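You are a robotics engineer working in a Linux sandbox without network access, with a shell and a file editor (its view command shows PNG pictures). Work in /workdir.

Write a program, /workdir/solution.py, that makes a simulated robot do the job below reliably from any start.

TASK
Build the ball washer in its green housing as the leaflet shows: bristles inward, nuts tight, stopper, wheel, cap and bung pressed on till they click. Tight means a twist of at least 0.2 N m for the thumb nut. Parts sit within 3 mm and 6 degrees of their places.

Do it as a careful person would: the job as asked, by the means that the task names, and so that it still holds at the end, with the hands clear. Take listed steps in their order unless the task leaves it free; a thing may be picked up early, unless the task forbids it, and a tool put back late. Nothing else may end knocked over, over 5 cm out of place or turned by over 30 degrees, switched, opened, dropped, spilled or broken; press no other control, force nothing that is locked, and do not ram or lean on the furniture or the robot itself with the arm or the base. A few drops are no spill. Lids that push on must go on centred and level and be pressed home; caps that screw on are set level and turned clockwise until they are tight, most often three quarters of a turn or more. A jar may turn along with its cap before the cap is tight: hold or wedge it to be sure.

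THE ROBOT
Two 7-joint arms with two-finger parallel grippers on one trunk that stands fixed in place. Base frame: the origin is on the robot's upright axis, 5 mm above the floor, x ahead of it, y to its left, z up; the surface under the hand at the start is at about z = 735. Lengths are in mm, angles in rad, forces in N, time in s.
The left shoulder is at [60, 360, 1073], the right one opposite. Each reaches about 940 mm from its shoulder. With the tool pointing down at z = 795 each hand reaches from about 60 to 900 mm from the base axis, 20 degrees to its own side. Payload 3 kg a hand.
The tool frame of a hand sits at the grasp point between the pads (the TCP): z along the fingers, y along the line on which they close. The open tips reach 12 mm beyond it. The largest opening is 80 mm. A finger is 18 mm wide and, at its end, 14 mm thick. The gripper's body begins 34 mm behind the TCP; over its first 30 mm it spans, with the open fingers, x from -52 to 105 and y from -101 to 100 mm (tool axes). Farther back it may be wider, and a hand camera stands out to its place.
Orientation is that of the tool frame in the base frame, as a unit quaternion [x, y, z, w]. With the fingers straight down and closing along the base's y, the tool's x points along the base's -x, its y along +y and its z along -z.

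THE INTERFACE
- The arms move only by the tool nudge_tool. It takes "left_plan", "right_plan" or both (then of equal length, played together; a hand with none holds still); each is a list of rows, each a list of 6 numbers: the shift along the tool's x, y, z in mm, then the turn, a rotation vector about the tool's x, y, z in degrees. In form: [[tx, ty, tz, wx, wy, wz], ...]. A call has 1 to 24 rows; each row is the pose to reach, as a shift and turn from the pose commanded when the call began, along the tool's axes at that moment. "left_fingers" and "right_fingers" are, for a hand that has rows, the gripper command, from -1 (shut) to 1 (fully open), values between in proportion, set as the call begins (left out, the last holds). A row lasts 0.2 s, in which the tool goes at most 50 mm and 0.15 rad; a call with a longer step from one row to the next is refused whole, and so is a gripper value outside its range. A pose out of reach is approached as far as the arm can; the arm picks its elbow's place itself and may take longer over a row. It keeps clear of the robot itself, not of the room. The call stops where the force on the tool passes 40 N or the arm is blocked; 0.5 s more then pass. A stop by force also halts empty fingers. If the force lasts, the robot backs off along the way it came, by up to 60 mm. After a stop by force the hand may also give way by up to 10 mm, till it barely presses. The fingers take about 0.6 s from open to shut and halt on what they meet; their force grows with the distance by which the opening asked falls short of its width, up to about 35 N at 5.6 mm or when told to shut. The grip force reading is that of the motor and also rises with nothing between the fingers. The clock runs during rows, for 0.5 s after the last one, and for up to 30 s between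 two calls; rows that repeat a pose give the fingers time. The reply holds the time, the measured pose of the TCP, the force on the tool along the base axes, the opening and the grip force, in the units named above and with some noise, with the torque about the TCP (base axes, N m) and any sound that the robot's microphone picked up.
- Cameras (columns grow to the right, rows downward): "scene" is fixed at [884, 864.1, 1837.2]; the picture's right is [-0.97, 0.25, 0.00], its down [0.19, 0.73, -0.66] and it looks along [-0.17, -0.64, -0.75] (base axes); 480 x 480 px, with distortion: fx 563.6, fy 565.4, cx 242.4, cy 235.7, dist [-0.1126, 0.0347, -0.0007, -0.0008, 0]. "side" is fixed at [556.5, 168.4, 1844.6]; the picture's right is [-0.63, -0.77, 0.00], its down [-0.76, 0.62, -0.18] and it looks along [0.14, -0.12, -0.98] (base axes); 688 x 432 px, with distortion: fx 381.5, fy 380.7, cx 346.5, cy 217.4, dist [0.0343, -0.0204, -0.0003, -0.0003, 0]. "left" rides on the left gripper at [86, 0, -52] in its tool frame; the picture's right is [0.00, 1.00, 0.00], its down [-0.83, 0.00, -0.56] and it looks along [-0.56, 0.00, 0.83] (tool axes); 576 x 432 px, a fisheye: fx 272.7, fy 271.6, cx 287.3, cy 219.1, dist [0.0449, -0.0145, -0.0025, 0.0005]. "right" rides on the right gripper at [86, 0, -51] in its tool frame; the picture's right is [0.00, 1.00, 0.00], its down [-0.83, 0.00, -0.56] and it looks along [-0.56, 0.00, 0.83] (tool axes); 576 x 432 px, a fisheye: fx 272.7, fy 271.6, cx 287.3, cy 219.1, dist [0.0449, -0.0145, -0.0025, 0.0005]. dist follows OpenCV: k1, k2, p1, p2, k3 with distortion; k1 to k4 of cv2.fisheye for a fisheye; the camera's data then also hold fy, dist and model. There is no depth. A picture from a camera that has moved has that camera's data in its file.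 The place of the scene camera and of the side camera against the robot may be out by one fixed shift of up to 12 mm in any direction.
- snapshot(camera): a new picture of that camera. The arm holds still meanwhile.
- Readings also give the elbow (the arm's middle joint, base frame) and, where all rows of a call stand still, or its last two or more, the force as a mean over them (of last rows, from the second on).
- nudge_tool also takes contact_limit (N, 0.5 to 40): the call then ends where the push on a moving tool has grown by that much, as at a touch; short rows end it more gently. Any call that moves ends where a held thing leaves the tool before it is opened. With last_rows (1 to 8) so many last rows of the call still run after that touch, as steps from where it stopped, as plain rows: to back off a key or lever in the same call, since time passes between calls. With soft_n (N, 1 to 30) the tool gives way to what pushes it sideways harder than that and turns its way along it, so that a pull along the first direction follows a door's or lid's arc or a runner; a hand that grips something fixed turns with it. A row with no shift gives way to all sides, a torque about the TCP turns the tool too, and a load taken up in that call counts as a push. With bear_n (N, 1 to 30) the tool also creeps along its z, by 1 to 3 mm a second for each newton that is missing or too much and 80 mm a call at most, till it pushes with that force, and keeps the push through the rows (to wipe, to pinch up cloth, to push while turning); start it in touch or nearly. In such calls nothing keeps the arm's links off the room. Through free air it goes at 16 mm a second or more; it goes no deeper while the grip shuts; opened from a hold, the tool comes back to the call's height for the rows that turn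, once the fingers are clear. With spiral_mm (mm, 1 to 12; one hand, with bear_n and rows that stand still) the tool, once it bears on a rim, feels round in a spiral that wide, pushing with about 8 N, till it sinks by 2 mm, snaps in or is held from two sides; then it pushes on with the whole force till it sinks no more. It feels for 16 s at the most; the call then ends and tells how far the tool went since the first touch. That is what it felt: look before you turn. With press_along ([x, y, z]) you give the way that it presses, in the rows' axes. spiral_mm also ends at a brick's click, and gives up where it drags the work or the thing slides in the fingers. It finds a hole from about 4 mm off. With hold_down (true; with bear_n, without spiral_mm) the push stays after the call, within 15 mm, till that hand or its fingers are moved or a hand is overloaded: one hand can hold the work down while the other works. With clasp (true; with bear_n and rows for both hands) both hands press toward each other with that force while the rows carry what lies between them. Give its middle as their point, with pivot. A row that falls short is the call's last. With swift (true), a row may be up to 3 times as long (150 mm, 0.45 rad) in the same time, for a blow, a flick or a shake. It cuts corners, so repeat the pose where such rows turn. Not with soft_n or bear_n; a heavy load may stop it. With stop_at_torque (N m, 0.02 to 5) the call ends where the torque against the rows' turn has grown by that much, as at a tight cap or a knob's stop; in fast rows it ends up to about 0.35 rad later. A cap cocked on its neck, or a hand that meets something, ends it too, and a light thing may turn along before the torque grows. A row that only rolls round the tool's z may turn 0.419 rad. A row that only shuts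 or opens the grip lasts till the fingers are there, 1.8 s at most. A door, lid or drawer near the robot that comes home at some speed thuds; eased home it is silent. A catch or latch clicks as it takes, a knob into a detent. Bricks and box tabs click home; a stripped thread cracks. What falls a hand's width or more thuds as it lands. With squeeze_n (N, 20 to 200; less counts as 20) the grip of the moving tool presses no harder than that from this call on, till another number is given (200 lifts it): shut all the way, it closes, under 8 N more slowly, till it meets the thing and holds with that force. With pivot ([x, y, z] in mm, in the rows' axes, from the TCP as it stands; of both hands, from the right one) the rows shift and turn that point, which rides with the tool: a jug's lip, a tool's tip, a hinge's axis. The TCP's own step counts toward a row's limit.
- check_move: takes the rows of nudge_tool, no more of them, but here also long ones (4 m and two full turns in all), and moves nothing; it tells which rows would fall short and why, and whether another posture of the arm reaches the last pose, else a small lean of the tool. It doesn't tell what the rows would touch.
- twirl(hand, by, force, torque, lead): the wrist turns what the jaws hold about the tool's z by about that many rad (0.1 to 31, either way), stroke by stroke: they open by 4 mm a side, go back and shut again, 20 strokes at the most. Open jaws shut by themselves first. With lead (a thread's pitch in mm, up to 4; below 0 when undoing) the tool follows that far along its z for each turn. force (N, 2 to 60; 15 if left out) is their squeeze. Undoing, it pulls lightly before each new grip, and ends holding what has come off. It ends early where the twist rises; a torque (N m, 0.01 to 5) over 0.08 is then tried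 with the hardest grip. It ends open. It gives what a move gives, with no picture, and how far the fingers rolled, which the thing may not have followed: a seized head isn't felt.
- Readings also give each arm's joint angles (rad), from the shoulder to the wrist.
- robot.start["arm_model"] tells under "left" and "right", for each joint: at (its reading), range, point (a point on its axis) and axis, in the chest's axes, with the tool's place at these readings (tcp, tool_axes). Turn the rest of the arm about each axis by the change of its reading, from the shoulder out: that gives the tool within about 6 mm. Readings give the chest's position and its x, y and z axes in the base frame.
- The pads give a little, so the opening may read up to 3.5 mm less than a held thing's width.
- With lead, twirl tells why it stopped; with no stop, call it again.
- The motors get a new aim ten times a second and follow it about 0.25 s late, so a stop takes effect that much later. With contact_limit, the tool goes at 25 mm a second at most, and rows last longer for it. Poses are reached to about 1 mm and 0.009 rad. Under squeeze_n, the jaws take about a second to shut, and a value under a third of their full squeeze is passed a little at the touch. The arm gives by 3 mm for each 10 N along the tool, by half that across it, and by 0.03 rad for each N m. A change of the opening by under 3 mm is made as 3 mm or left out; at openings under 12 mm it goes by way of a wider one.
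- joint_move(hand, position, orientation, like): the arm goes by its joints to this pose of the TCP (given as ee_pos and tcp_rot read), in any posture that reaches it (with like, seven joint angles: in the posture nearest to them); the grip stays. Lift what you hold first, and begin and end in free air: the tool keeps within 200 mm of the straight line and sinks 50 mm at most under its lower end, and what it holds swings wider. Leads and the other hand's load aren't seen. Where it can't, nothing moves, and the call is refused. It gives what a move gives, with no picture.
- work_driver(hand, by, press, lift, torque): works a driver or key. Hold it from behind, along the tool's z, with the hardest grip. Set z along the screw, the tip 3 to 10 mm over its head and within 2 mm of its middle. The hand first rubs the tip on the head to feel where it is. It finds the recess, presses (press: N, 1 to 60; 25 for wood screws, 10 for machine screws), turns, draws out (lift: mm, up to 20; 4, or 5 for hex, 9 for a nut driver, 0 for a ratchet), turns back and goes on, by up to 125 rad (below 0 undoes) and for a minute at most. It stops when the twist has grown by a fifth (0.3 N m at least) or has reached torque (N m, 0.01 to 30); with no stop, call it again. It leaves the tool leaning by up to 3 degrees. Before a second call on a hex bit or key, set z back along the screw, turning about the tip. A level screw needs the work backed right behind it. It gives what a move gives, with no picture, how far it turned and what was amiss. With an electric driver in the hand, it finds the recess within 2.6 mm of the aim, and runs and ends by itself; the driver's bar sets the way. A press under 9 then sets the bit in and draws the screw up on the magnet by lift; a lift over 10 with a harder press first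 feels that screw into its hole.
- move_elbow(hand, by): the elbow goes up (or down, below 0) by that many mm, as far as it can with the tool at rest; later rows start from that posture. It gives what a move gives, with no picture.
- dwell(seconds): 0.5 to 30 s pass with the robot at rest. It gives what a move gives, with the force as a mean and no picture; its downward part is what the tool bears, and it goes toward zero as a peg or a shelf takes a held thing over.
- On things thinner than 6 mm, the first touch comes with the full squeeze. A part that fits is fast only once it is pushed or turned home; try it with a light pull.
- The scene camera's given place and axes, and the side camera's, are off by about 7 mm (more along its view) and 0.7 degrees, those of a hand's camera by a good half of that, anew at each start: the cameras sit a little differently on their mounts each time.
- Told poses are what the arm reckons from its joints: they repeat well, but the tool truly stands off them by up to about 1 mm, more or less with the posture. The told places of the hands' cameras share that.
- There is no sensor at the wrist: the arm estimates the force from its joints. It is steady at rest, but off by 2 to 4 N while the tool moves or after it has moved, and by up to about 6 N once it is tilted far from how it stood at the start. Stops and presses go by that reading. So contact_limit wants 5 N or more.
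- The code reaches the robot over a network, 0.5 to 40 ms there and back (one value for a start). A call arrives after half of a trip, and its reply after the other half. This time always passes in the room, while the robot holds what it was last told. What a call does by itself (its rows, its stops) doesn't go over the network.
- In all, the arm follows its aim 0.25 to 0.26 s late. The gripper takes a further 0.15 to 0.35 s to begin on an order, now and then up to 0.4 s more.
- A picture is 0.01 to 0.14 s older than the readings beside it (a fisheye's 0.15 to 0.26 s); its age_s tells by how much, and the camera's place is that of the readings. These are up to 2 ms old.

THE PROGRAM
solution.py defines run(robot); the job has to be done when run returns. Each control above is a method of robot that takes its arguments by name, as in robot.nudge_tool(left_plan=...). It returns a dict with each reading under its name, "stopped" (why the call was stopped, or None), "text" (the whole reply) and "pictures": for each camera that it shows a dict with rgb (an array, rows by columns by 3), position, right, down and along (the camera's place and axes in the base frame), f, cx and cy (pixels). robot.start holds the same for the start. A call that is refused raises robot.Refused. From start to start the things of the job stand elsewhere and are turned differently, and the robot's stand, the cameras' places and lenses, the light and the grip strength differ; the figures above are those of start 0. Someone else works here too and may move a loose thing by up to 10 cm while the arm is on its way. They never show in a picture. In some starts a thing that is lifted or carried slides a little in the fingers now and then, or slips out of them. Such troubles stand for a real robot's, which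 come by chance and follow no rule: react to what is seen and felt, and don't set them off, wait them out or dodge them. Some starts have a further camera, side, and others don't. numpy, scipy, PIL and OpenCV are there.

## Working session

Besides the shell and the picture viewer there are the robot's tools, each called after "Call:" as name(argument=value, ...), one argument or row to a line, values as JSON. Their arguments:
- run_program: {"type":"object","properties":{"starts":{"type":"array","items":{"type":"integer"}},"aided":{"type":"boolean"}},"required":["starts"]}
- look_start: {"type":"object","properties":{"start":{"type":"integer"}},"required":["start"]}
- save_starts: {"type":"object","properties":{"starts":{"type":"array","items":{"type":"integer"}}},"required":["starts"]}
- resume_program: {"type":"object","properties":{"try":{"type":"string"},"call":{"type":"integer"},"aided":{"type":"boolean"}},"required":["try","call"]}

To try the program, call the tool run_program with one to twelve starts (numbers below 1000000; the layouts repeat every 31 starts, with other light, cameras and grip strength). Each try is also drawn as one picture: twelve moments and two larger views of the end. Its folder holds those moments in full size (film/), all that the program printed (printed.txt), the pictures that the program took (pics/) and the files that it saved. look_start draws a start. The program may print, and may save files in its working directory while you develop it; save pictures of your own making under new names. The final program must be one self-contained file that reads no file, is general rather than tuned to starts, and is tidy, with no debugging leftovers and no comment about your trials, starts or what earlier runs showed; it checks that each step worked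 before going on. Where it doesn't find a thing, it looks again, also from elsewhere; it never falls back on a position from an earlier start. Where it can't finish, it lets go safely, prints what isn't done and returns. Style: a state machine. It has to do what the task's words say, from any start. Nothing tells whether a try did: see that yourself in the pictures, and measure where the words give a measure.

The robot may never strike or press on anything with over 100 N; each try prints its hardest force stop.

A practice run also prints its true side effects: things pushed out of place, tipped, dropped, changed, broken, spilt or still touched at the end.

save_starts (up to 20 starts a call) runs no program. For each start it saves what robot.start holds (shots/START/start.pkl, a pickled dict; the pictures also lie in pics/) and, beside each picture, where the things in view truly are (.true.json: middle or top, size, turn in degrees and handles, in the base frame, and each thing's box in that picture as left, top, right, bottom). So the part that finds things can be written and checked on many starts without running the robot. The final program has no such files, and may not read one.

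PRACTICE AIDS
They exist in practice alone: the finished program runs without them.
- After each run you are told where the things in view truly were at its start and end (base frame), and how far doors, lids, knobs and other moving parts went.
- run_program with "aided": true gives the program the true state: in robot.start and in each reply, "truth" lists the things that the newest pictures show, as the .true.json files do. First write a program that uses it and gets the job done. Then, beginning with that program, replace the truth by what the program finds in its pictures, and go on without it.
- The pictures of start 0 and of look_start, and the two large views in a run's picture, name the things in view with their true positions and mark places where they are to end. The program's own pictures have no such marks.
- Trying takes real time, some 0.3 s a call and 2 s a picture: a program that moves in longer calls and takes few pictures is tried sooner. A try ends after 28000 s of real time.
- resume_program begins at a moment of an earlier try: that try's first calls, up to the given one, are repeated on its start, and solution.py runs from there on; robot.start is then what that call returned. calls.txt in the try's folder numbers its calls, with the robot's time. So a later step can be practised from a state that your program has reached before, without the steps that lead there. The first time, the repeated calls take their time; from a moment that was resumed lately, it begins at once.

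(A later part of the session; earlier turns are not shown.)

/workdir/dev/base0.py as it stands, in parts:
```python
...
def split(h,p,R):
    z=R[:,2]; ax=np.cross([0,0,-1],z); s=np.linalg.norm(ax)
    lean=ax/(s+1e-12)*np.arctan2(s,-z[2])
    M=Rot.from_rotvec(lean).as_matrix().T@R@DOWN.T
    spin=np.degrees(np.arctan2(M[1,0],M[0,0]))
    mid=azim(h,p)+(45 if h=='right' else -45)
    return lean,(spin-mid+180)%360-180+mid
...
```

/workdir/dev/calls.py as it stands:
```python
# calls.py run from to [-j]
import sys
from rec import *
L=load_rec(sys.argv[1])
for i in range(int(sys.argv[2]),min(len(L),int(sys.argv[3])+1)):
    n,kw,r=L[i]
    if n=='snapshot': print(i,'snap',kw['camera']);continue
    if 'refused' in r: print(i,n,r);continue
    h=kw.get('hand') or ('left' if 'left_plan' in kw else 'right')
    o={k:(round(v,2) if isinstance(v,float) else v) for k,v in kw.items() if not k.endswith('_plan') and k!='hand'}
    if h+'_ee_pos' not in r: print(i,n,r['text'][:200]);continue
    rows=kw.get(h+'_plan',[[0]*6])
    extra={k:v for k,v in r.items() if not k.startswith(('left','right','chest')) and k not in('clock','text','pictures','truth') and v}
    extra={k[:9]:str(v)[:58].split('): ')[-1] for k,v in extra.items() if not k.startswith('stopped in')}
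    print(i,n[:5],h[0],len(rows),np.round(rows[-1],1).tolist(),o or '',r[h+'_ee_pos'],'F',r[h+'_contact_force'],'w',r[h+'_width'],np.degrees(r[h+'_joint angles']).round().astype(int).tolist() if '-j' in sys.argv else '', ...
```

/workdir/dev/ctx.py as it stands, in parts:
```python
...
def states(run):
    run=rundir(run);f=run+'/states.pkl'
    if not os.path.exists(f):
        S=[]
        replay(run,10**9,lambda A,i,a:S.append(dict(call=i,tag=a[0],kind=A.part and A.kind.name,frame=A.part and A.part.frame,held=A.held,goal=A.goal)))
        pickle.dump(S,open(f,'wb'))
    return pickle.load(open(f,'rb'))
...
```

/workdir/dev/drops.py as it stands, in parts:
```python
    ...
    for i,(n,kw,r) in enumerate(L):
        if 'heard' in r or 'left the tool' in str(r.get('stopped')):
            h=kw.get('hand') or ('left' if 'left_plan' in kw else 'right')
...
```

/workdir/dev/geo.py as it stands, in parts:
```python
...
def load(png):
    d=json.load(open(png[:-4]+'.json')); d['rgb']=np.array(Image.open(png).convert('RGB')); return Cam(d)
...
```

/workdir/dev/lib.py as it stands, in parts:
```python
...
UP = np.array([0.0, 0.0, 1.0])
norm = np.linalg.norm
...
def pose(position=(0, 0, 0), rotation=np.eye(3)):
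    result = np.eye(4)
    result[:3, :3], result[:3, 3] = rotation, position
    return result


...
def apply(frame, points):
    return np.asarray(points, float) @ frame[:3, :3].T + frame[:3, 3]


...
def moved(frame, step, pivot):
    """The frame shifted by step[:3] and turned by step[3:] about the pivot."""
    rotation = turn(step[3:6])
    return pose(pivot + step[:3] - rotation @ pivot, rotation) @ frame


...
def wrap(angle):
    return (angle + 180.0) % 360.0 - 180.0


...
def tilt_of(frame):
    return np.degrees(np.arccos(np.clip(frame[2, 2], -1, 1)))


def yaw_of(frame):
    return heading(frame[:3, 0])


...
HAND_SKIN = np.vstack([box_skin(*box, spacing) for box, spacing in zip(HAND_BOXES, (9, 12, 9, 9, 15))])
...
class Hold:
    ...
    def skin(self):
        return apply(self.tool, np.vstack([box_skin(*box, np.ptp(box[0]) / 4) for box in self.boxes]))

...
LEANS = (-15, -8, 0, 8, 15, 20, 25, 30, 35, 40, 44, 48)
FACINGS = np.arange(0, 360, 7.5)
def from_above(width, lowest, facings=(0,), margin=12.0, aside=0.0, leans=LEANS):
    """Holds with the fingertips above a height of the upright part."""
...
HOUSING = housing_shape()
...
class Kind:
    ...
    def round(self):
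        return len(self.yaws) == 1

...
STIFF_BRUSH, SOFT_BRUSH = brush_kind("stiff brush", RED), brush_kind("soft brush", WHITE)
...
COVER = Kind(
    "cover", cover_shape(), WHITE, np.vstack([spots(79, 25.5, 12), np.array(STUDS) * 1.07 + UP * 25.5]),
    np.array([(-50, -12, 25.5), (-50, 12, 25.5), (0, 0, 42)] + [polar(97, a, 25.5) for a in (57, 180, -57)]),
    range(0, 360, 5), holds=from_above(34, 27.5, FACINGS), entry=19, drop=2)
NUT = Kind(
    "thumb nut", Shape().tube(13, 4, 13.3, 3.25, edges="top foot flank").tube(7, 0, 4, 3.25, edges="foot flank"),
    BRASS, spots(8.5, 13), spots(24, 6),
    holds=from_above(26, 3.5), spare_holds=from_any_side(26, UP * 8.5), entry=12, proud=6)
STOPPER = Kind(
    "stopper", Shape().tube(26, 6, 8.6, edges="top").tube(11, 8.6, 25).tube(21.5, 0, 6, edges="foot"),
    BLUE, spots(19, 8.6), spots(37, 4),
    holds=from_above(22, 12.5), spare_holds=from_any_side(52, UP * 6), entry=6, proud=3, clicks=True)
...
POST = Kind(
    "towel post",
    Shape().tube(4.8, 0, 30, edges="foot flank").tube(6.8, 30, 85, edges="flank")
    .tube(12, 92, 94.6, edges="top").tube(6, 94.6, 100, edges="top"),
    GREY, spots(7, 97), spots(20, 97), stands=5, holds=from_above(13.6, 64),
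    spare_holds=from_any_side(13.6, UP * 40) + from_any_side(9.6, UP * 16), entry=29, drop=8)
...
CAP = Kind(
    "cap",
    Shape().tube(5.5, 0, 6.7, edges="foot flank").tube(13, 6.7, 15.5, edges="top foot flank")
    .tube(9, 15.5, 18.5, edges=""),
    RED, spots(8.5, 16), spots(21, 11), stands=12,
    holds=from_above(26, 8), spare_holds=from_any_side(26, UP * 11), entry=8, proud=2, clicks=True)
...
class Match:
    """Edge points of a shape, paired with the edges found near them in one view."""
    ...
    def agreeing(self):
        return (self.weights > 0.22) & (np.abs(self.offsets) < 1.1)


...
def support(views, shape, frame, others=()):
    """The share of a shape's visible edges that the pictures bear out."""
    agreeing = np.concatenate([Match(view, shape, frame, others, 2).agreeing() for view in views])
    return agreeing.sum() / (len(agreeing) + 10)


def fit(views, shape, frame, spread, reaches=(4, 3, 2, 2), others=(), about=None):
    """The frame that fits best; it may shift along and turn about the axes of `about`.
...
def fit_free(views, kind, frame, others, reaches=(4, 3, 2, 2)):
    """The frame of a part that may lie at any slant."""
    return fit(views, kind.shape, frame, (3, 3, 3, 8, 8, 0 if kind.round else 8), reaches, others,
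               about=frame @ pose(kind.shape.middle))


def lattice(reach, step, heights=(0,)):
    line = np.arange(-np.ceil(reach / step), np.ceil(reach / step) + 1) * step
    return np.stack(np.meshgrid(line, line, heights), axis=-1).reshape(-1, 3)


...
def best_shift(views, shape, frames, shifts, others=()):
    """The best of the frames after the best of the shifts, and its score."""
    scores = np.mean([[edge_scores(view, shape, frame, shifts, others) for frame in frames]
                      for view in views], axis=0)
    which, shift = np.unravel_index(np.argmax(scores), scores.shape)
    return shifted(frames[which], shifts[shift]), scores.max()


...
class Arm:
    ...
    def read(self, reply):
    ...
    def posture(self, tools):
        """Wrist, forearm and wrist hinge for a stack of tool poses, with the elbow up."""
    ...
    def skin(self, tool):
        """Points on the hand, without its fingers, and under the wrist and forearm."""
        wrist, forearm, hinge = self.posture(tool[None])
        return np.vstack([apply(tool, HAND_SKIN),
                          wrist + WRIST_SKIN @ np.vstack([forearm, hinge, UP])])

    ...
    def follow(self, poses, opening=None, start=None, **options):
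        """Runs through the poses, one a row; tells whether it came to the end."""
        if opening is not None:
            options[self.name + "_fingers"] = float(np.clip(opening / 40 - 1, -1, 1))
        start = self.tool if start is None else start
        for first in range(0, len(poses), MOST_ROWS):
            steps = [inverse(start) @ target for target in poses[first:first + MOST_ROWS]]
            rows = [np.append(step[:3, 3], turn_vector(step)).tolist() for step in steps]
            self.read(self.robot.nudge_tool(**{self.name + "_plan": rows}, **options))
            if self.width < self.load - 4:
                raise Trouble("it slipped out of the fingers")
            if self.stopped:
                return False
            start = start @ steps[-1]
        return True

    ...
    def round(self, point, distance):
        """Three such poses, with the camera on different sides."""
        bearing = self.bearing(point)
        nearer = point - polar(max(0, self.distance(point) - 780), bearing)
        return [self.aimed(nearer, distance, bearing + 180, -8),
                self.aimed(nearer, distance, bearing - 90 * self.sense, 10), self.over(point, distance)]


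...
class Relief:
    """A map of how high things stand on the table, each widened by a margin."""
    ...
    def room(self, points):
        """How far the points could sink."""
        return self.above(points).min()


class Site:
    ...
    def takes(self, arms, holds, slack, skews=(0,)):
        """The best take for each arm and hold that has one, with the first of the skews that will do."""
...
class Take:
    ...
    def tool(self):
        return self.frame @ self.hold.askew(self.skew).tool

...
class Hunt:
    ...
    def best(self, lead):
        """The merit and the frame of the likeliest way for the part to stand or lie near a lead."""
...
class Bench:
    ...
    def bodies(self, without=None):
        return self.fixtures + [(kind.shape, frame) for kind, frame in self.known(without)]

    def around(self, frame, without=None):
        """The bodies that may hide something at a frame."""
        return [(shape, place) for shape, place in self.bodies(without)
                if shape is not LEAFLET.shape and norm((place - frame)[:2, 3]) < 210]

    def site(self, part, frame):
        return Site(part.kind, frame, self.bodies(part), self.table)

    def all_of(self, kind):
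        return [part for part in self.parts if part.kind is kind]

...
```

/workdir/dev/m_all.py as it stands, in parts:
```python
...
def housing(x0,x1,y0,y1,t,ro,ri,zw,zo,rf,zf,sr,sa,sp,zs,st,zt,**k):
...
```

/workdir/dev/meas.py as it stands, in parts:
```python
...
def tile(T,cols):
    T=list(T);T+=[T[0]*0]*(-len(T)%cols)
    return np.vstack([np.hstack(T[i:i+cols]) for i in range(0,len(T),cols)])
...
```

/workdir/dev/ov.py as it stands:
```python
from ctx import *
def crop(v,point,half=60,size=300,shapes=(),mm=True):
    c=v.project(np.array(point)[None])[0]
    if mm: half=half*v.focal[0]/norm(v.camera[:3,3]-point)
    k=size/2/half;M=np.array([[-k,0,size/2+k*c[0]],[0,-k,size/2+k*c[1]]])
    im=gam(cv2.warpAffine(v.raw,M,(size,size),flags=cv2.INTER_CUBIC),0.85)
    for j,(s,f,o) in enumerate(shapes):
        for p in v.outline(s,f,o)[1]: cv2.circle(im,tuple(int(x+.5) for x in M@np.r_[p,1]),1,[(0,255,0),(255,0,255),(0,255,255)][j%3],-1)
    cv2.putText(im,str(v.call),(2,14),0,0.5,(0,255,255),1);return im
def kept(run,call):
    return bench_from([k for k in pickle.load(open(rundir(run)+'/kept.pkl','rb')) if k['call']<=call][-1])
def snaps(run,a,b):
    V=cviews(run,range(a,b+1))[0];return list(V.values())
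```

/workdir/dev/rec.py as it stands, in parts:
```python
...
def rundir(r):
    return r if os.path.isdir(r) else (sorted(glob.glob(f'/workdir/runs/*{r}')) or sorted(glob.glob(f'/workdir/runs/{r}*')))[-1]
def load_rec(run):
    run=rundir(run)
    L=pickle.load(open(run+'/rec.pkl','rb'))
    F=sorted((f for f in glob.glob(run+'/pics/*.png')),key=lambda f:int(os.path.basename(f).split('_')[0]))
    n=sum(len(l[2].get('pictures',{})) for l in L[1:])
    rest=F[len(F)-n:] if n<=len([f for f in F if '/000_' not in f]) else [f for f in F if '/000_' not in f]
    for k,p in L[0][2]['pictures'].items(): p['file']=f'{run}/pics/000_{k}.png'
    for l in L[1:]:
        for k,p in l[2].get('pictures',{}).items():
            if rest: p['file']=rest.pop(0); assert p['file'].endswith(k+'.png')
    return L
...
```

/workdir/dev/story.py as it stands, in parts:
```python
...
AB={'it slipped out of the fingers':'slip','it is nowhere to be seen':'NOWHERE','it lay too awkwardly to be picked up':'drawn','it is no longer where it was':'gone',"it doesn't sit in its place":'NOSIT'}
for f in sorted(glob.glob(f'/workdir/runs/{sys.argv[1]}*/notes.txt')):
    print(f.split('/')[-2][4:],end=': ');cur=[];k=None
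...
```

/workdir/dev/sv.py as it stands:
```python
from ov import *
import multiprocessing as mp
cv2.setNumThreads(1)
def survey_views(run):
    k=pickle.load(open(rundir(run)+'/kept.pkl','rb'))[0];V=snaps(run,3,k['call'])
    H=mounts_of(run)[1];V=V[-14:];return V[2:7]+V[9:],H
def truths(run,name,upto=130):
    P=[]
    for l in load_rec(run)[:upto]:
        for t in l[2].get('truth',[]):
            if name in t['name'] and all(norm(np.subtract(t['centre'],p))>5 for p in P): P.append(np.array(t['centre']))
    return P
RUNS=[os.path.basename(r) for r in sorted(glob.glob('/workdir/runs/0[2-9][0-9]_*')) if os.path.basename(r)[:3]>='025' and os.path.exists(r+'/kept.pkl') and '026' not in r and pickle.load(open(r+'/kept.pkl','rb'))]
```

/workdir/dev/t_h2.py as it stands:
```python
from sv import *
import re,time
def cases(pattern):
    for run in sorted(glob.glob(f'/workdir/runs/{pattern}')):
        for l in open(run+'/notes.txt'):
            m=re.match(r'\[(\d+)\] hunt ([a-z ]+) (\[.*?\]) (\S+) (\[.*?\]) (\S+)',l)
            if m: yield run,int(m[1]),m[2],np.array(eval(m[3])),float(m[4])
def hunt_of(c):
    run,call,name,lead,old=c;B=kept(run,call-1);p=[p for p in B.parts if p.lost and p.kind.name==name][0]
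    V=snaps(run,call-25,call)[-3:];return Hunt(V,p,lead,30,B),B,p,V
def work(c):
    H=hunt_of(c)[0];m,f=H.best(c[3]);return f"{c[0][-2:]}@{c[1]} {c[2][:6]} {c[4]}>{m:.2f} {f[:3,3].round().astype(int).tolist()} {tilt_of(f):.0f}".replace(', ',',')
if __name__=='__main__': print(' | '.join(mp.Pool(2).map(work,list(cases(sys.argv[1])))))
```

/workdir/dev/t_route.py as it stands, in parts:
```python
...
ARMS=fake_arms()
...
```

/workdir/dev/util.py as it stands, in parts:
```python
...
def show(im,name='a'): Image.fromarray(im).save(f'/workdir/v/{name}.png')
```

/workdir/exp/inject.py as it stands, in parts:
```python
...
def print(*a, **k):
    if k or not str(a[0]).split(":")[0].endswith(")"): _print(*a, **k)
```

```bash
cd /workdir/dev; cat > slips.py <<'E'
from rec import *
import re
for run in sorted(glob.glob('/workdir/runs/0[2-9]*')):
    if not os.path.exists(run+'/rec.pkl') or run[-14:] < '' : continue
    L=pickle.load(open(run+'/rec.pkl','rb'));N=open(run+'/notes.txt').read() if os.path.exists(run+'/notes.txt') else ''
    for i,(n,kw,r) in enumerate(L):
        if 'left the tool' in str(r.get('stopped')):
            h='left' if 'left_plan' in kw else 'right'
            j=max(j for j in range(i) if L[j][1].get(h+'_fingers')==-1)
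            k=[m[2] for m in re.finditer(r'\[(\d+)\] == (\w+)',N) if int(m[1])<=i][-1:]
            d=np.subtract(r[h+'_ee_pos'],L[j][2][h+'_ee_pos'])
            print(os.path.basename(run).replace('_start','/'),*k,f"t{r['clock']-L[j][2]['clock']:.1f} dz{d[2]:.0f} dxy{norm(d[:2]):.0f}",end=' | ')
E
python slips.py; echo; python calls.py 033_start35 528 533 -j | cut -c1-260; python - <<'E'
from rec import *
for r,i in(('033_start35',533),('033_start61',347),('033_start34',436),('033_start45',640)):
    L=load_rec(r)
    for j in range(i-6,i+1):
        t=L[j][2].get('text','')
        if L[j][2].get('stopped') or 'out of reach' in t: print(r,j,[x[:170] for x in t.split('\n') if 'stop' in x or 'reach' in x])
E
```

```text
022/2 t7.5 dz16 dxy1 | 025/31 soft t5.0 dz88 dxy253 | 025/43 soft t4.2 dz108 dxy70 | 025/54 thumb t3.5 dz125 dxy34 | 025/61 seal t3.1 dz114 dxy1 | 027/47 t3.2 dz109 dxy31 | 032/38 soft t3.9 dz109 dxy69 | 032/39 cover t4.2 dz145 dxy120 | 032/47 floor t3.7 dz134 dxy8 | 032/47 floor t1.5 dz25 dxy0 | 032/47 groove t3.1 dz97 dxy10 | 033/35 cover t3.1 dz114 dxy15 | 033/43 stiff t16.6 dz33 dxy276 | 033/43 stopper t1.4 dz25 dxy1 | 033/45 soft t3.2 dz80 dxy54 | 033/45 soft t2.8 dz108 dxy1 | 033/54 stiff t1.3 dz25 dxy0 | 
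528 nudge l 3 [-0.7, 0.2, 0.9, -0.1, 0.1, 0.1]  [919.4, 133.8, 806.5] F [0.7, 1.1, -1.4] w 79.9 [-6, 87, 41, 47, -39, 12, -208]  
529 nudge l 3 [-0.1, 0.2, -0.2, 0.2, 0.0, -0.3]  [919.7, 133.9, 810.0] F [0.7, 1.0, -2.2] w 79.9 [-6, 86, 40, 47, -39, 10, -206]  
530 snap left
531 nudge l 1 [0.0, 0.0, 0.0, -0.0, -0.0, 0.0] {'left_fingers': 0.31} [919.7, 133.5, 808.2] F [0.5, 0.9, -2.1] w 52.9 [-6, 86, 40, 47, -39, 11, -206]  
532 nudge l 3 [-7.2, 0.6, 6.2, -0.1, -0.2, 0.5]  [922.5, 135.1, 806.6] F [0.4, 1.6, -1.7] w 52.9 [-5, 88, 41, 45, -39, 12, -209]  {'hardest p': '32 N'}
533 nudge l 3 [-6.3, 3.3, 3.9, -0.1, -0.5, -0.1]  [923.2, 134.8, 808.5] F [0.0, 1.1, -1.6] w 52.9 [-5, 87, 41, 45, -39, 12, -208]  {'stopped': 'the arm was blocked (forearm', 'hardest p': '45 N', 'stops so ': '1'}
033_start35 533 ['stops so far: 1', 'stopped in row 2 (left hand): the arm was blocked (forearm on something outside); the commanded pose is now the measured one']
033_start61 343 ["stopped in row 6 (left hand): the force on the tool changed by as much as was asked; the commanded pose now lies on the row's line, as far along as the tool got"]
033_start34 436 ['stops so far: 1, the hardest at 40 N', 'stopped in row 4 (right hand): the force on the tool passed its limit at 40 N (the readings are from after the stop); the commanded pose is now the measured one']
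033_start45 638 ['left hand out of reach, approached as far as the arm can: row 6 (row 6: joint 1 at its end (1 is at the shoulder); short by 3.0 mm and 0.035 rad)']
```

```bash
cd /workdir/dev; grep -E '== cover|hunt cover' ../runs/033_start35/notes.txt | cut -c1-100; cat > fk.py <<'E'
from sv import *
from t_route import ARMS
def joints_of(L,i,h):
    m=L[0][2]['arm_model'][h];r=L[i][2];q=r[h+'_joint angles'];T=pose(r['chest position'],np.array(r['chest axes']).T);out=[]
    for j,a in zip(m['joints'],q):
        p,ax=np.array(j['point']),np.array(j['axis']);out.append((apply(T,p),T[:3,:3]@ax));T=T@moved(np.eye(4),np.r_[0,0,0,ax*np.degrees(a-j['at'])],p)
    return out
def tool_of(L,i,h): r=L[i][2];return pose(r[h+'_ee_pos'],Rotation.from_quat(r[h+'_tcp_rot']).as_matrix())
E
python - <<'E'
from fk import *
L=load_rec('033_start35');print(list(L[0][2]['arm_model']['left']))
B=kept('033_start35',533);post=apply(B.all_of(POST)[0].frame,UP*100);print('post top',post.round())
for i in (483,533):
    while L[i][0]!='nudge_tool': i-=1
    J=joints_of(L,i,'left');t=tool_of(L,i,'left');a=ARMS[1]
    for p,ax in J[3:]: print(p.round(),ax.round(2))
    print('model',[x[0].round(2) for x in a.posture(t[None])],'room',Relief(B.bodies(B.all_of(COVER)[0]),B.table,4).room(a.skin(t)))
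    w=J[5][0];f=J[4][1];h=J[5][1];print('post in forearm frame',(np.array([f,h,np.cross(f,h)])@(post-w)).round())
E
```

```text
[470] == cover [0.0, 0.0] l34@42/35 5.3
[522] hunt cover [936.7, 133.7, 759.7] 1.19 [924.7, 136.7, 738.8] 0.0
[522] == cover [0.0, 0.0] l34@42/48 14.1
[568] hunt cover [936.8, 133.5, 759.8] 1.38 [924.8, 136.6, 738.8] 0.0
[568] == cover [0.0, 0.0] l34@42/48 14.1
[614] hunt cover [936.8, 133.6, 759.7] 1.4 [924.7, 136.7, 738.8] 0.0
[614] == cover [0.0, 0.0] l34@42/48 14.1
[654] hunt cover [936.7, 133.5, 759.7] 1.38 [924.5, 136.8, 739.1] 0.0
[654] == cover [0.0, 0.0] l34@42/48 14.1
[664] == cover [0.0, 0.0] l34@42/48 14.1
['at', 'range', 'point', 'axis', 'slides', 'tcp', 'tool_axes']
post top [709. 143. 844.]Traceback (most recent call last):
  File "<stdin>", line 6, in <module>
  File "/workdir/dev/fk.py", line 5, in joints_of
    for j,a in zip(m['joints'],q):
                   ~^^^^^^^^^^
KeyError: 'joints'
```

```bash
cd /workdir/dev; sed -i "s/zip(m\['joints'\],q)/zip([dict(point=a,axis=b,at=c) for a,b,c in zip(m['point'],m['axis'],m['at'])],q)/" fk.py
python - <<'E'
from fk import *
L=load_rec('033_start35')
B=kept('033_start35',533);post=apply(B.all_of(POST)[0].frame,UP*100)
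for i in (533,):
    J=joints_of(L,i,'left');t=tool_of(L,i,'left');a=ARMS[1]
    for p,ax in J[3:]: print(p.round(),ax.round(2))
    print('model',[x[0].round(2) for x in a.posture(t[None])],'room',Relief(B.bodies(B.all_of(COVER)[0]),B.table,4).room(a.skin(t)))
    w=J[5][0];f=J[4][1];h=J[5][1];print('post in forearm frame',(np.array([f,h,np.cross(f,h)])@(post-w)).round())
p=B.all_of(COVER)[0];S=B.site(p,p.frame)
for t in sorted(S.takes(ARMS,COVER.holds,2),key=lambda t:t.cost)[:40:4]:
    print(t.arm.name,round(t.cost,1),'lean',round(180-tilt_of(t.tool)),'facing',round(yaw_of(t.tool)),'stretch',round(norm(t.arm.posture(t.tool[None])[0]-t.arm.shoulder)),'room',round(S.for_hand[0].room(t.arm.skin(t.tool)[len(HAND_SKIN):])))
E
python calls.py 033_start35 523 527 -j | cut -c1-200
```

```text
[ 382.  335. 1025.] [-0.04  0.75 -0.66]
[730. 225. 880.] [-0.77  0.4   0.5 ]
[730. 225. 880.] [ 0.37  0.91 -0.16]
[858. 172. 875.] [-0.65  0.38  0.66]
model [array([722.15, 175.73, 900.67]), array([ 0.79, -0.23, -0.58]), array([-0.16,  0.86, -0.48])] room 23.95634889271753
post in forearm frame [-35. -77.  37.]
523 nudge l 11 [13.7, 14.4, 27.9, -12.7, 23.7, 36.7] {'left_fingers': 1.0} [911.3, 124.5, 865.0] F [0.7, 1.5, -1.3] w 79.9 [-6, 74, 34, 60, -35, 9, -202]  
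524 move_ l 1 [0, 0, 0, 0, 0, 0] {'by': 36.29} [911.3, 124.6, 865.5] F [1.2, 1.2, -1.2] w 79.9 [-6, 73, 33, 60, -32, 9, -204]  
525 nudge l 3 [-0.2, 0.3, -0.0, -0.0, 0.2, 0.0]  [911.3, 124.8, 865.5] F [1.1, 1.2, -1.3] w 79.9 [-6, 73, 33, 60, -32, 9, -204]  
526 snap left
527 nudge l 6 [-43.8, 0.4, 41.2, -0.0, 0.2, 0.0]  [918.9, 133.9, 807.7] F [1.1, 1.5, -1.3] w 79.9 [-6, 86, 40, 48, -40, 11, -206]  
```

```bash
cd /workdir/dev; python - <<'E'
from fk import *
B=kept('033_start35',522);p=B.all_of(COVER)[0];S=B.site(p,p.frame);a=ARMS[1]
for lean in LEANS[6:]:
    R=[]
    for h in from_above(34,27.5,FACINGS,leans=(lean,)):
        t=p.frame@h.tool
        if abs(wrap(yaw_of(t)+14))<30: R.append(f"{yaw_of(t):.0f}:{norm(a.posture(t[None])[0]-a.shoulder):.0f},{S.for_hand[0].room(a.skin(t)[:len(HAND_SKIN)]):.0f},{S.for_hand[0].room(a.skin(t)[len(HAND_SKIN):]):.0f}")
    print(lean,*R)
print(np.degrees(load_rec('033_start35')[0][2]['arm_model']['left']['range']).round().tolist())
E
python calls.py 033_start61 335 352 | cut -c1-210; awk -F'[][]' '$2>=310 && $2<=380' ../runs/033_start61/notes.txt | cut -c1-150
```

```text
25 -15:738,29,46 -8:739,29,43 -0:740,29,43 7:743,29,43 15:747,29,49 -38:744,29,67 -30:741,29,61 -23:739,29,49
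30 -15:729,24,27 -8:729,24,23 -0:731,24,23 7:734,24,23 15:738,24,22 -38:735,24,56 -30:731,24,45 -23:730,24,32
35 -15:721,18,6 -8:722,18,2 -0:724,18,0 7:726,18,4 15:731,18,-1 -38:727,18,45 -30:724,18,29 -23:722,18,13
40 -15:716,13,-17 -8:717,13,-22 -0:718,13,-23 7:721,13,-17 15:725,13,-14 -38:722,13,36 -30:719,13,15 -23:717,13,-0
44 -15:714,8,-36 -8:714,8,-45 -0:715,8,-47 7:718,8,-39 15:722,8,-23 -38:718,8,35 -30:716,8,6 -23:714,8,-16
48 -15:712,3,-51 -8:713,3,-62 -0:714,3,-61 7:716,3,-56 15:719,3,-44 -38:717,3,31 -30:714,3,3 -23:713,3,-29
[[-164.0, 164.0], [-99.0, 99.0], [-164.0, 164.0], [6.0, 174.0], [-164.0, 164.0], [-33.0, 179.0], [-209.0, 119.0]]
335 nudge l 7 [-0.4, -0.0, 90.1, -0.0, -0.2, -0.2] {'contact_limit': 12} [610.2, 49.3, 1053.2] F [2.0, 0.0, 1.5] w 79.6   
336 snap left
337 nudge l 4 [0.3, 0.1, 34.7, -0.0, 0.1, 0.2] {'contact_limit': 12} [609.9, 25.1, 1028.4] F [1.8, 0.8, 1.5] w 79.6   
338 snap left
339 snap right
340 nudge l 3 [-1.6, 0.8, 10.4, 1.2, 1.4, 1.7] {'left_fingers': -0.43} [611.5, 18.6, 1021.1] F [1.9, -0.1, 1.1] w 22.6   
341 nudge l 3 [0.0, 0.3, 0.6, -0.1, 0.2, -0.2] {'left_fingers': -0.43} [611.6, 18.6, 1019.7] F [2.0, -0.5, 1.2] w 22.6   
342 nudge l 3 [0.1, -0.8, -0.3, -0.1, 0.2, -0.2] {'left_fingers': -0.43} [612.0, 17.7, 1021.0] F [1.5, -0.1, 1.1] w 22.6   
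343 nudge l 11 [0.4, 0.6, 34.9, 0.3, -0.3, 0.3] {'contact_limit': 9} [611.2, 8.5, 1011.7] F [2.9, -0.4, 1.5] w 22.6   {'stopped': 'the force on the tool change'}
344 nudge l 1 [-0.0, 0.0, -0.0, -0.0, 0.0, 0.0] {'left_fingers': -0.43} [611.4, 8.8, 1011.6] F [2.1, -0.9, 1.6] w 22.6   
345 nudge l 7 [-0.0, 0.0, -45.0, -0.0, -0.0, 0.0]  [612.2, 40.6, 1042.9] F [1.8, -1.4, -0.4] w 22.6   
346 snap left
347 nudge l 4 [-0.0, -0.0, -125.0, -0.0, -0.0, 0.0]  [615.3, 131.0, 1129.5] F [3.2, -0.5, 0.1] w 22.6   
348 dwell r 1 [0, 0, 0, 0, 0, 0] {'seconds': 2} [610.0, -43.7, 966.0] F [-0.9, -0.6, 0.0] w 29.6   
349 nudge l 15 [229.5, 313.5, -199.2, -46.3, -0.8, -2.1]  [399.1, 499.8, 1040.8] F [0.6, -0.3, 1.4] w 22.6   
350 nudge l 3 [-0.9, 0.2, 0.8, 0.3, -0.0, -0.1]  [400.4, 500.4, 1039.8] F [0.2, 0.1, 2.1] w 22.6   
351 nudge l 3 [0.4, -0.4, -0.2, -0.1, 0.1, -0.1]  [399.3, 500.2, 1039.9] F [0.3, 0.3, 1.8] w 22.6   
352 nudge l 3 [-0.7, -0.2, -0.1, -0.1, 0.1, 0.3]  [400.8, 499.5, 1039.9] F [0.0, 0.4, 1.2] w 22.6   
[311] hunt stiff brush [803.5, -137.4, 751.0] 1.02 [783.0, -113.4, 749.8] 89.26
[311] == stiff brush [0.0, -63.6] r30@57/90>l14@13/180>r12@63/0 20.7
[320] seen [0.9, -0.6, -0.0] 0.6 0.99
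[326] width 30.4 30 0 0.68
[328] held [0.0, -0.2, 0.3] [0.0, 0.0, -0.0] 0.21 0.36 [-0.0, 0.1, 1.5] -0.01
[339] meet [1.0, 0.2, -0.7] [1.3, -1.2, 1.4] [0.21, 0.26, 0.26, 0.28]
[347] TROUBLE HAND_OVER the left hand met something []
```

```bash
cd /workdir/dev; python - <<'E'
from fk import *
run='033_start61';S={s['call']:s for s in states(run)};s=S[339];f=s['tool']@s['held'];T=[]
s0=S[328];f0=s0['tool']@s0['held']
T.append(crop(snaps(run,320,320)[0],apply(S[326]['frame'],UP*32),60,240,[(STIFF_BRUSH.shape,S[326]['frame'],())]))
T.append(crop(snaps(run,328,328)[0],apply(f0,UP*32),60,240,[(STIFF_BRUSH.shape,f0,())]))
for v in snaps(run,336,339): T.append(crop(v,apply(f,UP*32),60,240,[(STIFF_BRUSH.shape,f,())]))
show(tile(T,5))
E
```

```text
(no output)
```

View /workdir/v/a.png

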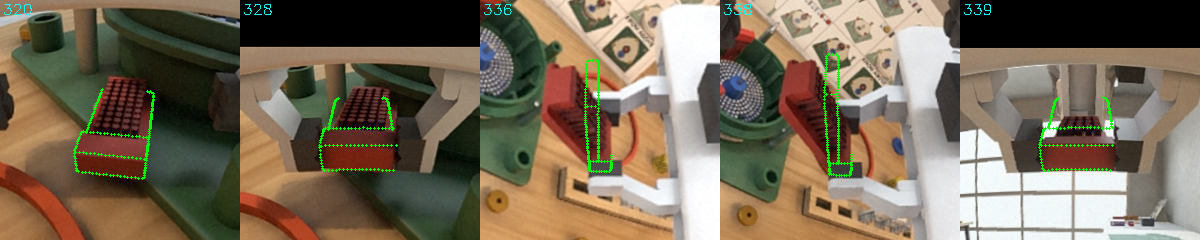

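```bash
cd /workdir/dev; grep -E 'draw|hunt groove|hunt towel' ../runs/033_start41/notes.txt | sed -E 's/hunt [a-z ]+\[[^]]*\]//' | tr '\n' ' ' | cut -c1-1100; echo; python calls.py 033_start41 1507 1509 | cut -c1-230; python - <<'E'
from fk import *
import re
def hunts(run):
    for l in open(rundir(run)+'/notes.txt'):
        m=re.match(r'\[(\d+)\] hunt ([a-z ]+) (\[.*?\]) (\S+) (\[.*?\]) (\S+)',l)
        if m: yield int(m[1]),np.array(eval(m[3]))
T=[]
for run,c,h in(('033_start41',1500,90),('033_start41',1620,90),('033_start52',320,80),('033_start52',528,80),('033_start54',925,45),('033_start54',1005,45),('033_start54',1885,90),('033_start54',1925,90),('033_start54',2380,45),('033_start43',135,90)):
    c,lead=min(hunts(run),key=lambda x:abs(x[0]-c));T.append(crop(snaps(run,c-12,c)[-1],lead,h,220))
show(tile(T,5))
E
```

```text
[1398]  0.42 [656.0, 102.6, 751.3] 0.0 [1433]  0.44 [643.4, 132.3, 764.2] 59.74 [1463]  0.75 [640.1, -79.7, 763.1] 86.96 [1467] draw [-80.0, 0.0, 0.0] [1500]  0.8 [635.4, -78.6, 762.8] 87.06 [1506] draw [-80.0, 0.0, 0.0] [1542]  0.68 [619.8, -78.5, 761.7] 86.55 [1548] draw [-73.9, 30.6, 0.0] [1582]  0.7 [620.1, -78.4, 761.9] 86.52 [1589] draw [-73.9, 30.6, 0.0] [1620]  0.68 [620.3, -77.8, 762.0] 86.7 [1626] draw [-73.9, 30.6, 0.0] [1717]  0.66 [899.4, -261.7, 761.1] 91.66 [1733]  0.69 [914.2, -173.0, 745.1] 84.3 [1739] draw [-31.8, -31.8, 0.0] [1774]  0.83 [888.5, -205.4, 746.7] 84.1 [1777] draw [-31.8, -31.8, 0.0] [1812]  0.81 [860.2, -237.5, 746.4] 84.28 

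1507 nudge r 24 [68.0, 9.0, -18.8, -0.0, -0.0, 0.0] {'bear_n': 6, 'press_along': [0.2659087386698264, 0.0030377114174153473, 0.9639934206250406]} [557.9, -117.6, 769.1] F [-0.3, -0.3, 1.4] w 0.0   
1508 nudge r 4 [8.5, 1.1, -2.3, -0.0, 0.0, -0.0] {'bear_n': 6, 'press_along': [0.2659087386698264, 0.0030377114174153473, 0.9639934206250406]} [548.8, -117.7, 765.8] F [-0.2, -0.5, 2.5] w 0.0   
1509 nudge r 7 [-10.6, -0.1, -38.6, -0.0, -0.0, 0.0]  [548.5, -117.1, 805.4] F [-1.6, -0.1, 1.3] w 0.0   
```

View /workdir/v/a.png

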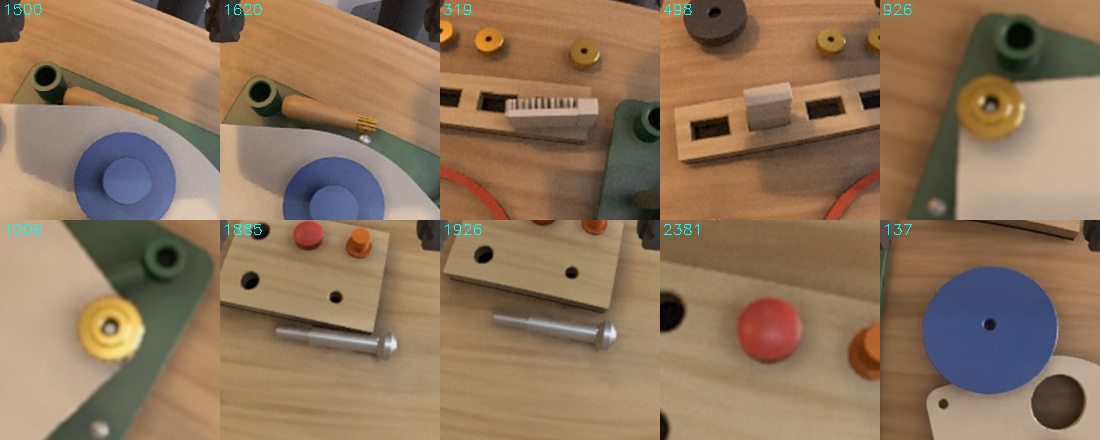

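```bash
cd /workdir/dev; n(){ awk -F'[][]' "\$2>=$2 && \$2<=$3" ../runs/033_start$1/notes.txt | grep -v held | cut -c1-100; }; n 54 2340 2395; n 50 612 625; n 34 430 440; python calls.py 033_start34 435 436 | cut -c1-200; python - <<'E'
from fk import *
from t_h2 import cases,hunt_of
L=load_rec('033_start50');last=None
for i,l in enumerate(L[:630]):
    T=[t['centre'] for t in l[2].get('truth',[]) if 'nut' in t['name'] and norm(np.subtract(t['centre'][:2],(365,-455)))<25]
    if T: last=(i,T)
print(last)
for c in cases('033_*'):
    if c[2]=='thumb nut' and c[4]>0.6:
        H,B,p,V=hunt_of(c);H.best(c[3]);o=[]
        for up in(1,-1):
            m,f=max((e for e in H.found if e[1][2,2]*up>0),key=lambda e:e[0]);n=sum(Match(v,NUT.shape,f,B.around(f),2).agreeing().sum() for v in V)
            o.append(f"{m:.2f} n{n} z{apply(f,NUT.shape.skin)[:,2].min()-B.table:.1f}")
        t=min((t for t in load_rec(c[0])[c[1]][2]['truth'] if 'nut' in t['name']),key=lambda t:norm(t['centre']-c[3]))
        print(c[0][-2:],c[1],*o,'true tilt',t.get('tilt'))
E
```

```text
[2345] seen [-1.3, 0.4, 0.0] 0.15 0.12
[2345] TROUBLE APPROACH it is no longer where it was []
[2381] hunt cap [676.5, 181.3, 771.6] 1.1 [676.6, 181.1, 762.5] 0.0
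[2381] == cap [0.0, 0.0] r26@22/15 1.2
[2393] seen [-2.3, -1.4, -0.0] 0.22 0.65
[2393] TROUBLE APPROACH it is no longer where it was []
[614] verify [0.4, 0.6, -0.9] 0.91 0.72
[614] == thumb nut [-41.8, -89.6] r26@16/0 0.3
[623] seen [1.5, -0.6, -0.0] 0.08 0.0
[623] TROUBLE APPROACH it is no longer where it was []
[430] hunt seal ring [797.9, -182.1, 763.1] 1.17 [797.6, -181.1, 759.2] 18.65
[430] == seal ring [0.0, 0.0] r8.1@16/0 1.5
[436] TROUBLE APPROACH the right hand met something ['stops so far: 1, the hardest at 40 N', 'stoppe
[439] == seal ring [0.0, 0.0] r8.1@16/0 1.5
435 snap right
436 nudge r 5 [10.7, -0.2, 58.2, -0.1, -0.1, 0.3]  [747.4, -139.2, 831.8] F [0.0, -0.2, 2.5] w 80.1   {'stopped': 'the force on the tool passe', 'stops so ': '1, the hardest at 40 N'}
(511, [[366.0, -454.0, 763.0]])
36 770 0.83 n246 z-6.6 0.77 n297 z-2.0 true tilt 180
36 847 0.75 n236 z89.4 0.75 n321 z93.3 true tilt 180
37 627 0.88 n259 z-1.1 0.72 n259 z2.3 true tilt 0
37 754 0.92 n273 z-0.9 0.71 n257 z2.6 true tilt 0
41 678 0.99 n297 z-0.9 0.75 n283 z2.3 true tilt 0
50 494 0.95 n280 z-0.7 0.74 n264 z2.8 true tilt 0
50 582 0.94 n281 z-0.9 0.72 n260 z2.2 true tilt 0
54 760 0.99 n283 z-0.8 0.78 n272 z2.8 true tilt 0Traceback (most recent call last):
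  File "<stdin>", line 14, in <module>
ValueError: min() iterable argument is empty
```

```bash
cd /workdir/dev; python - <<'E'
from fk import *
for run in [r for r in RUNS if r[:3] in('032','033')]:
    S=[s for s in states(run) if s['kind']=='stopper'];I=[i for i,s in enumerate(S) if s['tag']=='insert']
    if not I: continue
    g=S[I[0]-1];goal=S[I[0]]['goal'];B=kept(run,g['call']);c=B.all_of(COVER)[0];v=snaps(run,g['call'],g['call'])[0];held=g['tool']@g['held']
    o=[b for b in B.around(goal,c) if b[0] is not HOUSING]+[(STOPPER.shape,held)]
    f=fit([v],COVER.shape,c.frame,(1,1,.3,.03,.03,.5),others=o)
    R=B.housing[:3,:3].T;n=[l.split()[3] for l in open(rundir(run)+'/notes.txt') if l.startswith(f"[{S[I[0]]['call']}] insert")]
    h=fit([v],STOPPER.shape,held,(2,2,.1,.1,.1,0))
    print(run[-2:],n[0],'cover-goal',(R@(apply(f,(-50,0,0))-goal[:3,3]))[:2].round(1),round(support([v],COVER.shape,f,o),2),'held',(R@(h-held)[:3,3])[:2].round(1),'at',(R@(S[I[0]]['tool']@g['held']-goal)[:3,3])[:2].round(1),'end',(R@(S[I[0]+1]['tool']@g['held']-goal)[:3,3]).round(1),'lean',round(180-tilt_of(g['tool'])),round(yaw_of(R@g['tool'][:3,:3])))
run='033_start54';B=kept(run,2381);p=B.all_of(CAP)[0];V=snaps(run,2382,2393)[::-1];o=B.around(p.frame,p)
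f,_=best_shift(V,CAP.shape,[p.frame],lattice(5,1,range(-4,5)),o);f=fit_free(V,CAP,f,o);print((f-p.frame)[:3,3].round(1),tilt_of(f),[support([v],CAP.shape,f,o) for v in V])
show(tile([crop(v,apply(f,UP*10),40,220,[(CAP.shape,p.frame,o)]) for v in V],2))
E
```

```text
32 3.98 cover-goal [-0.4  0.8] 0.81 held [0.2 0.4] at [0.2 0.4] end [-0.3  1.2 -1. ] lean 0 -120
38 1.7 cover-goal [-0.5  0.7] 0.86 held [ 0.  -0.4] at [-0.4  0.6] end [-0.   1.5 -0.2] lean 30 30
39 3.08 cover-goal [0.1 0.4] 0.63 held [0.1 0. ] at [0.2 1.1] end [1.  1.5 0.3] lean 15 -150
40 1.59 cover-goal [0.1 0.8] 0.83 held [-0.4  0.1] at [-0.3  0.6] end [ 0.3  1.6 -0.4] lean 0 -120
47 3.38 cover-goal [-0.9 -0.2] 0.81 held [0.6 0.4] at [-0.4  0.2] end [ 0.3  0.8 -2.1] lean 8 -142
31 4.77 cover-goal [-1.  -0.8] 0.81 held [-0.1  0.4] at [0.1 0.4] end [-0.7 -0.3  2.4] lean 0 -120
34 4.84 cover-goal [-0.2 -1.4] 0.73 held [-0.   0.4] at [-0.2  0.3] end [-0.2 -1.4  2.1] lean 0 -120
36 5.08 cover-goal [-1.1 -1.2] 0.85 held [0.4 0.3] at [-0.1  0.1] end [-0.3 -0.2  2.4] lean 0 -120
37 4.47 cover-goal [-0.9 -0.9] 0.71 held [0.4 0.5] at [-0.3  0.3] end [0.3 0.3 0.1] lean 8 -150
41 1.65 cover-goal [-0.5 -0.9] 0.78 held [-0.2 -0. ] at [-0.5 -0.7] end [-0.6 -1.2  0.1] lean 0 -120
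43 4.81 cover-goal [-1.  -1.5] 0.78 held [-0.  0.] at [-0.5 -0.1] end [-1.1 -0.6  2.3] lean 0 -120
45 3.7 cover-goal [-0.7 -1.1] 0.83 held [0.4 0.1] at [-0.2 -0.3] end [-0.8 -0.9  1.6] lean 0 -120
50 4.95 cover-goal [-1.   0.1] 0.82 held [0.4 0.7] at [-0.3  0.3] end [-0.3  0.5  3.1] lean 0 -120
52 1.51 cover-goal [ 0.9 -0.2] 0.79 held [0.5 0. ] at [1.  0.5] end [1.3 0.4 0.4] lean 0 -120
54 1.52 cover-goal [0.  0.6] 0.78 held [-0.5  0.5] at [0.5 0.5] end [ 0.4  1.2 -0.5] lean 0 -120
[-1.6  0.3 -2.5] 1.1211166369371066 [np.float64(0.6567164179104478), np.float64(0.7763157894736842)]
```

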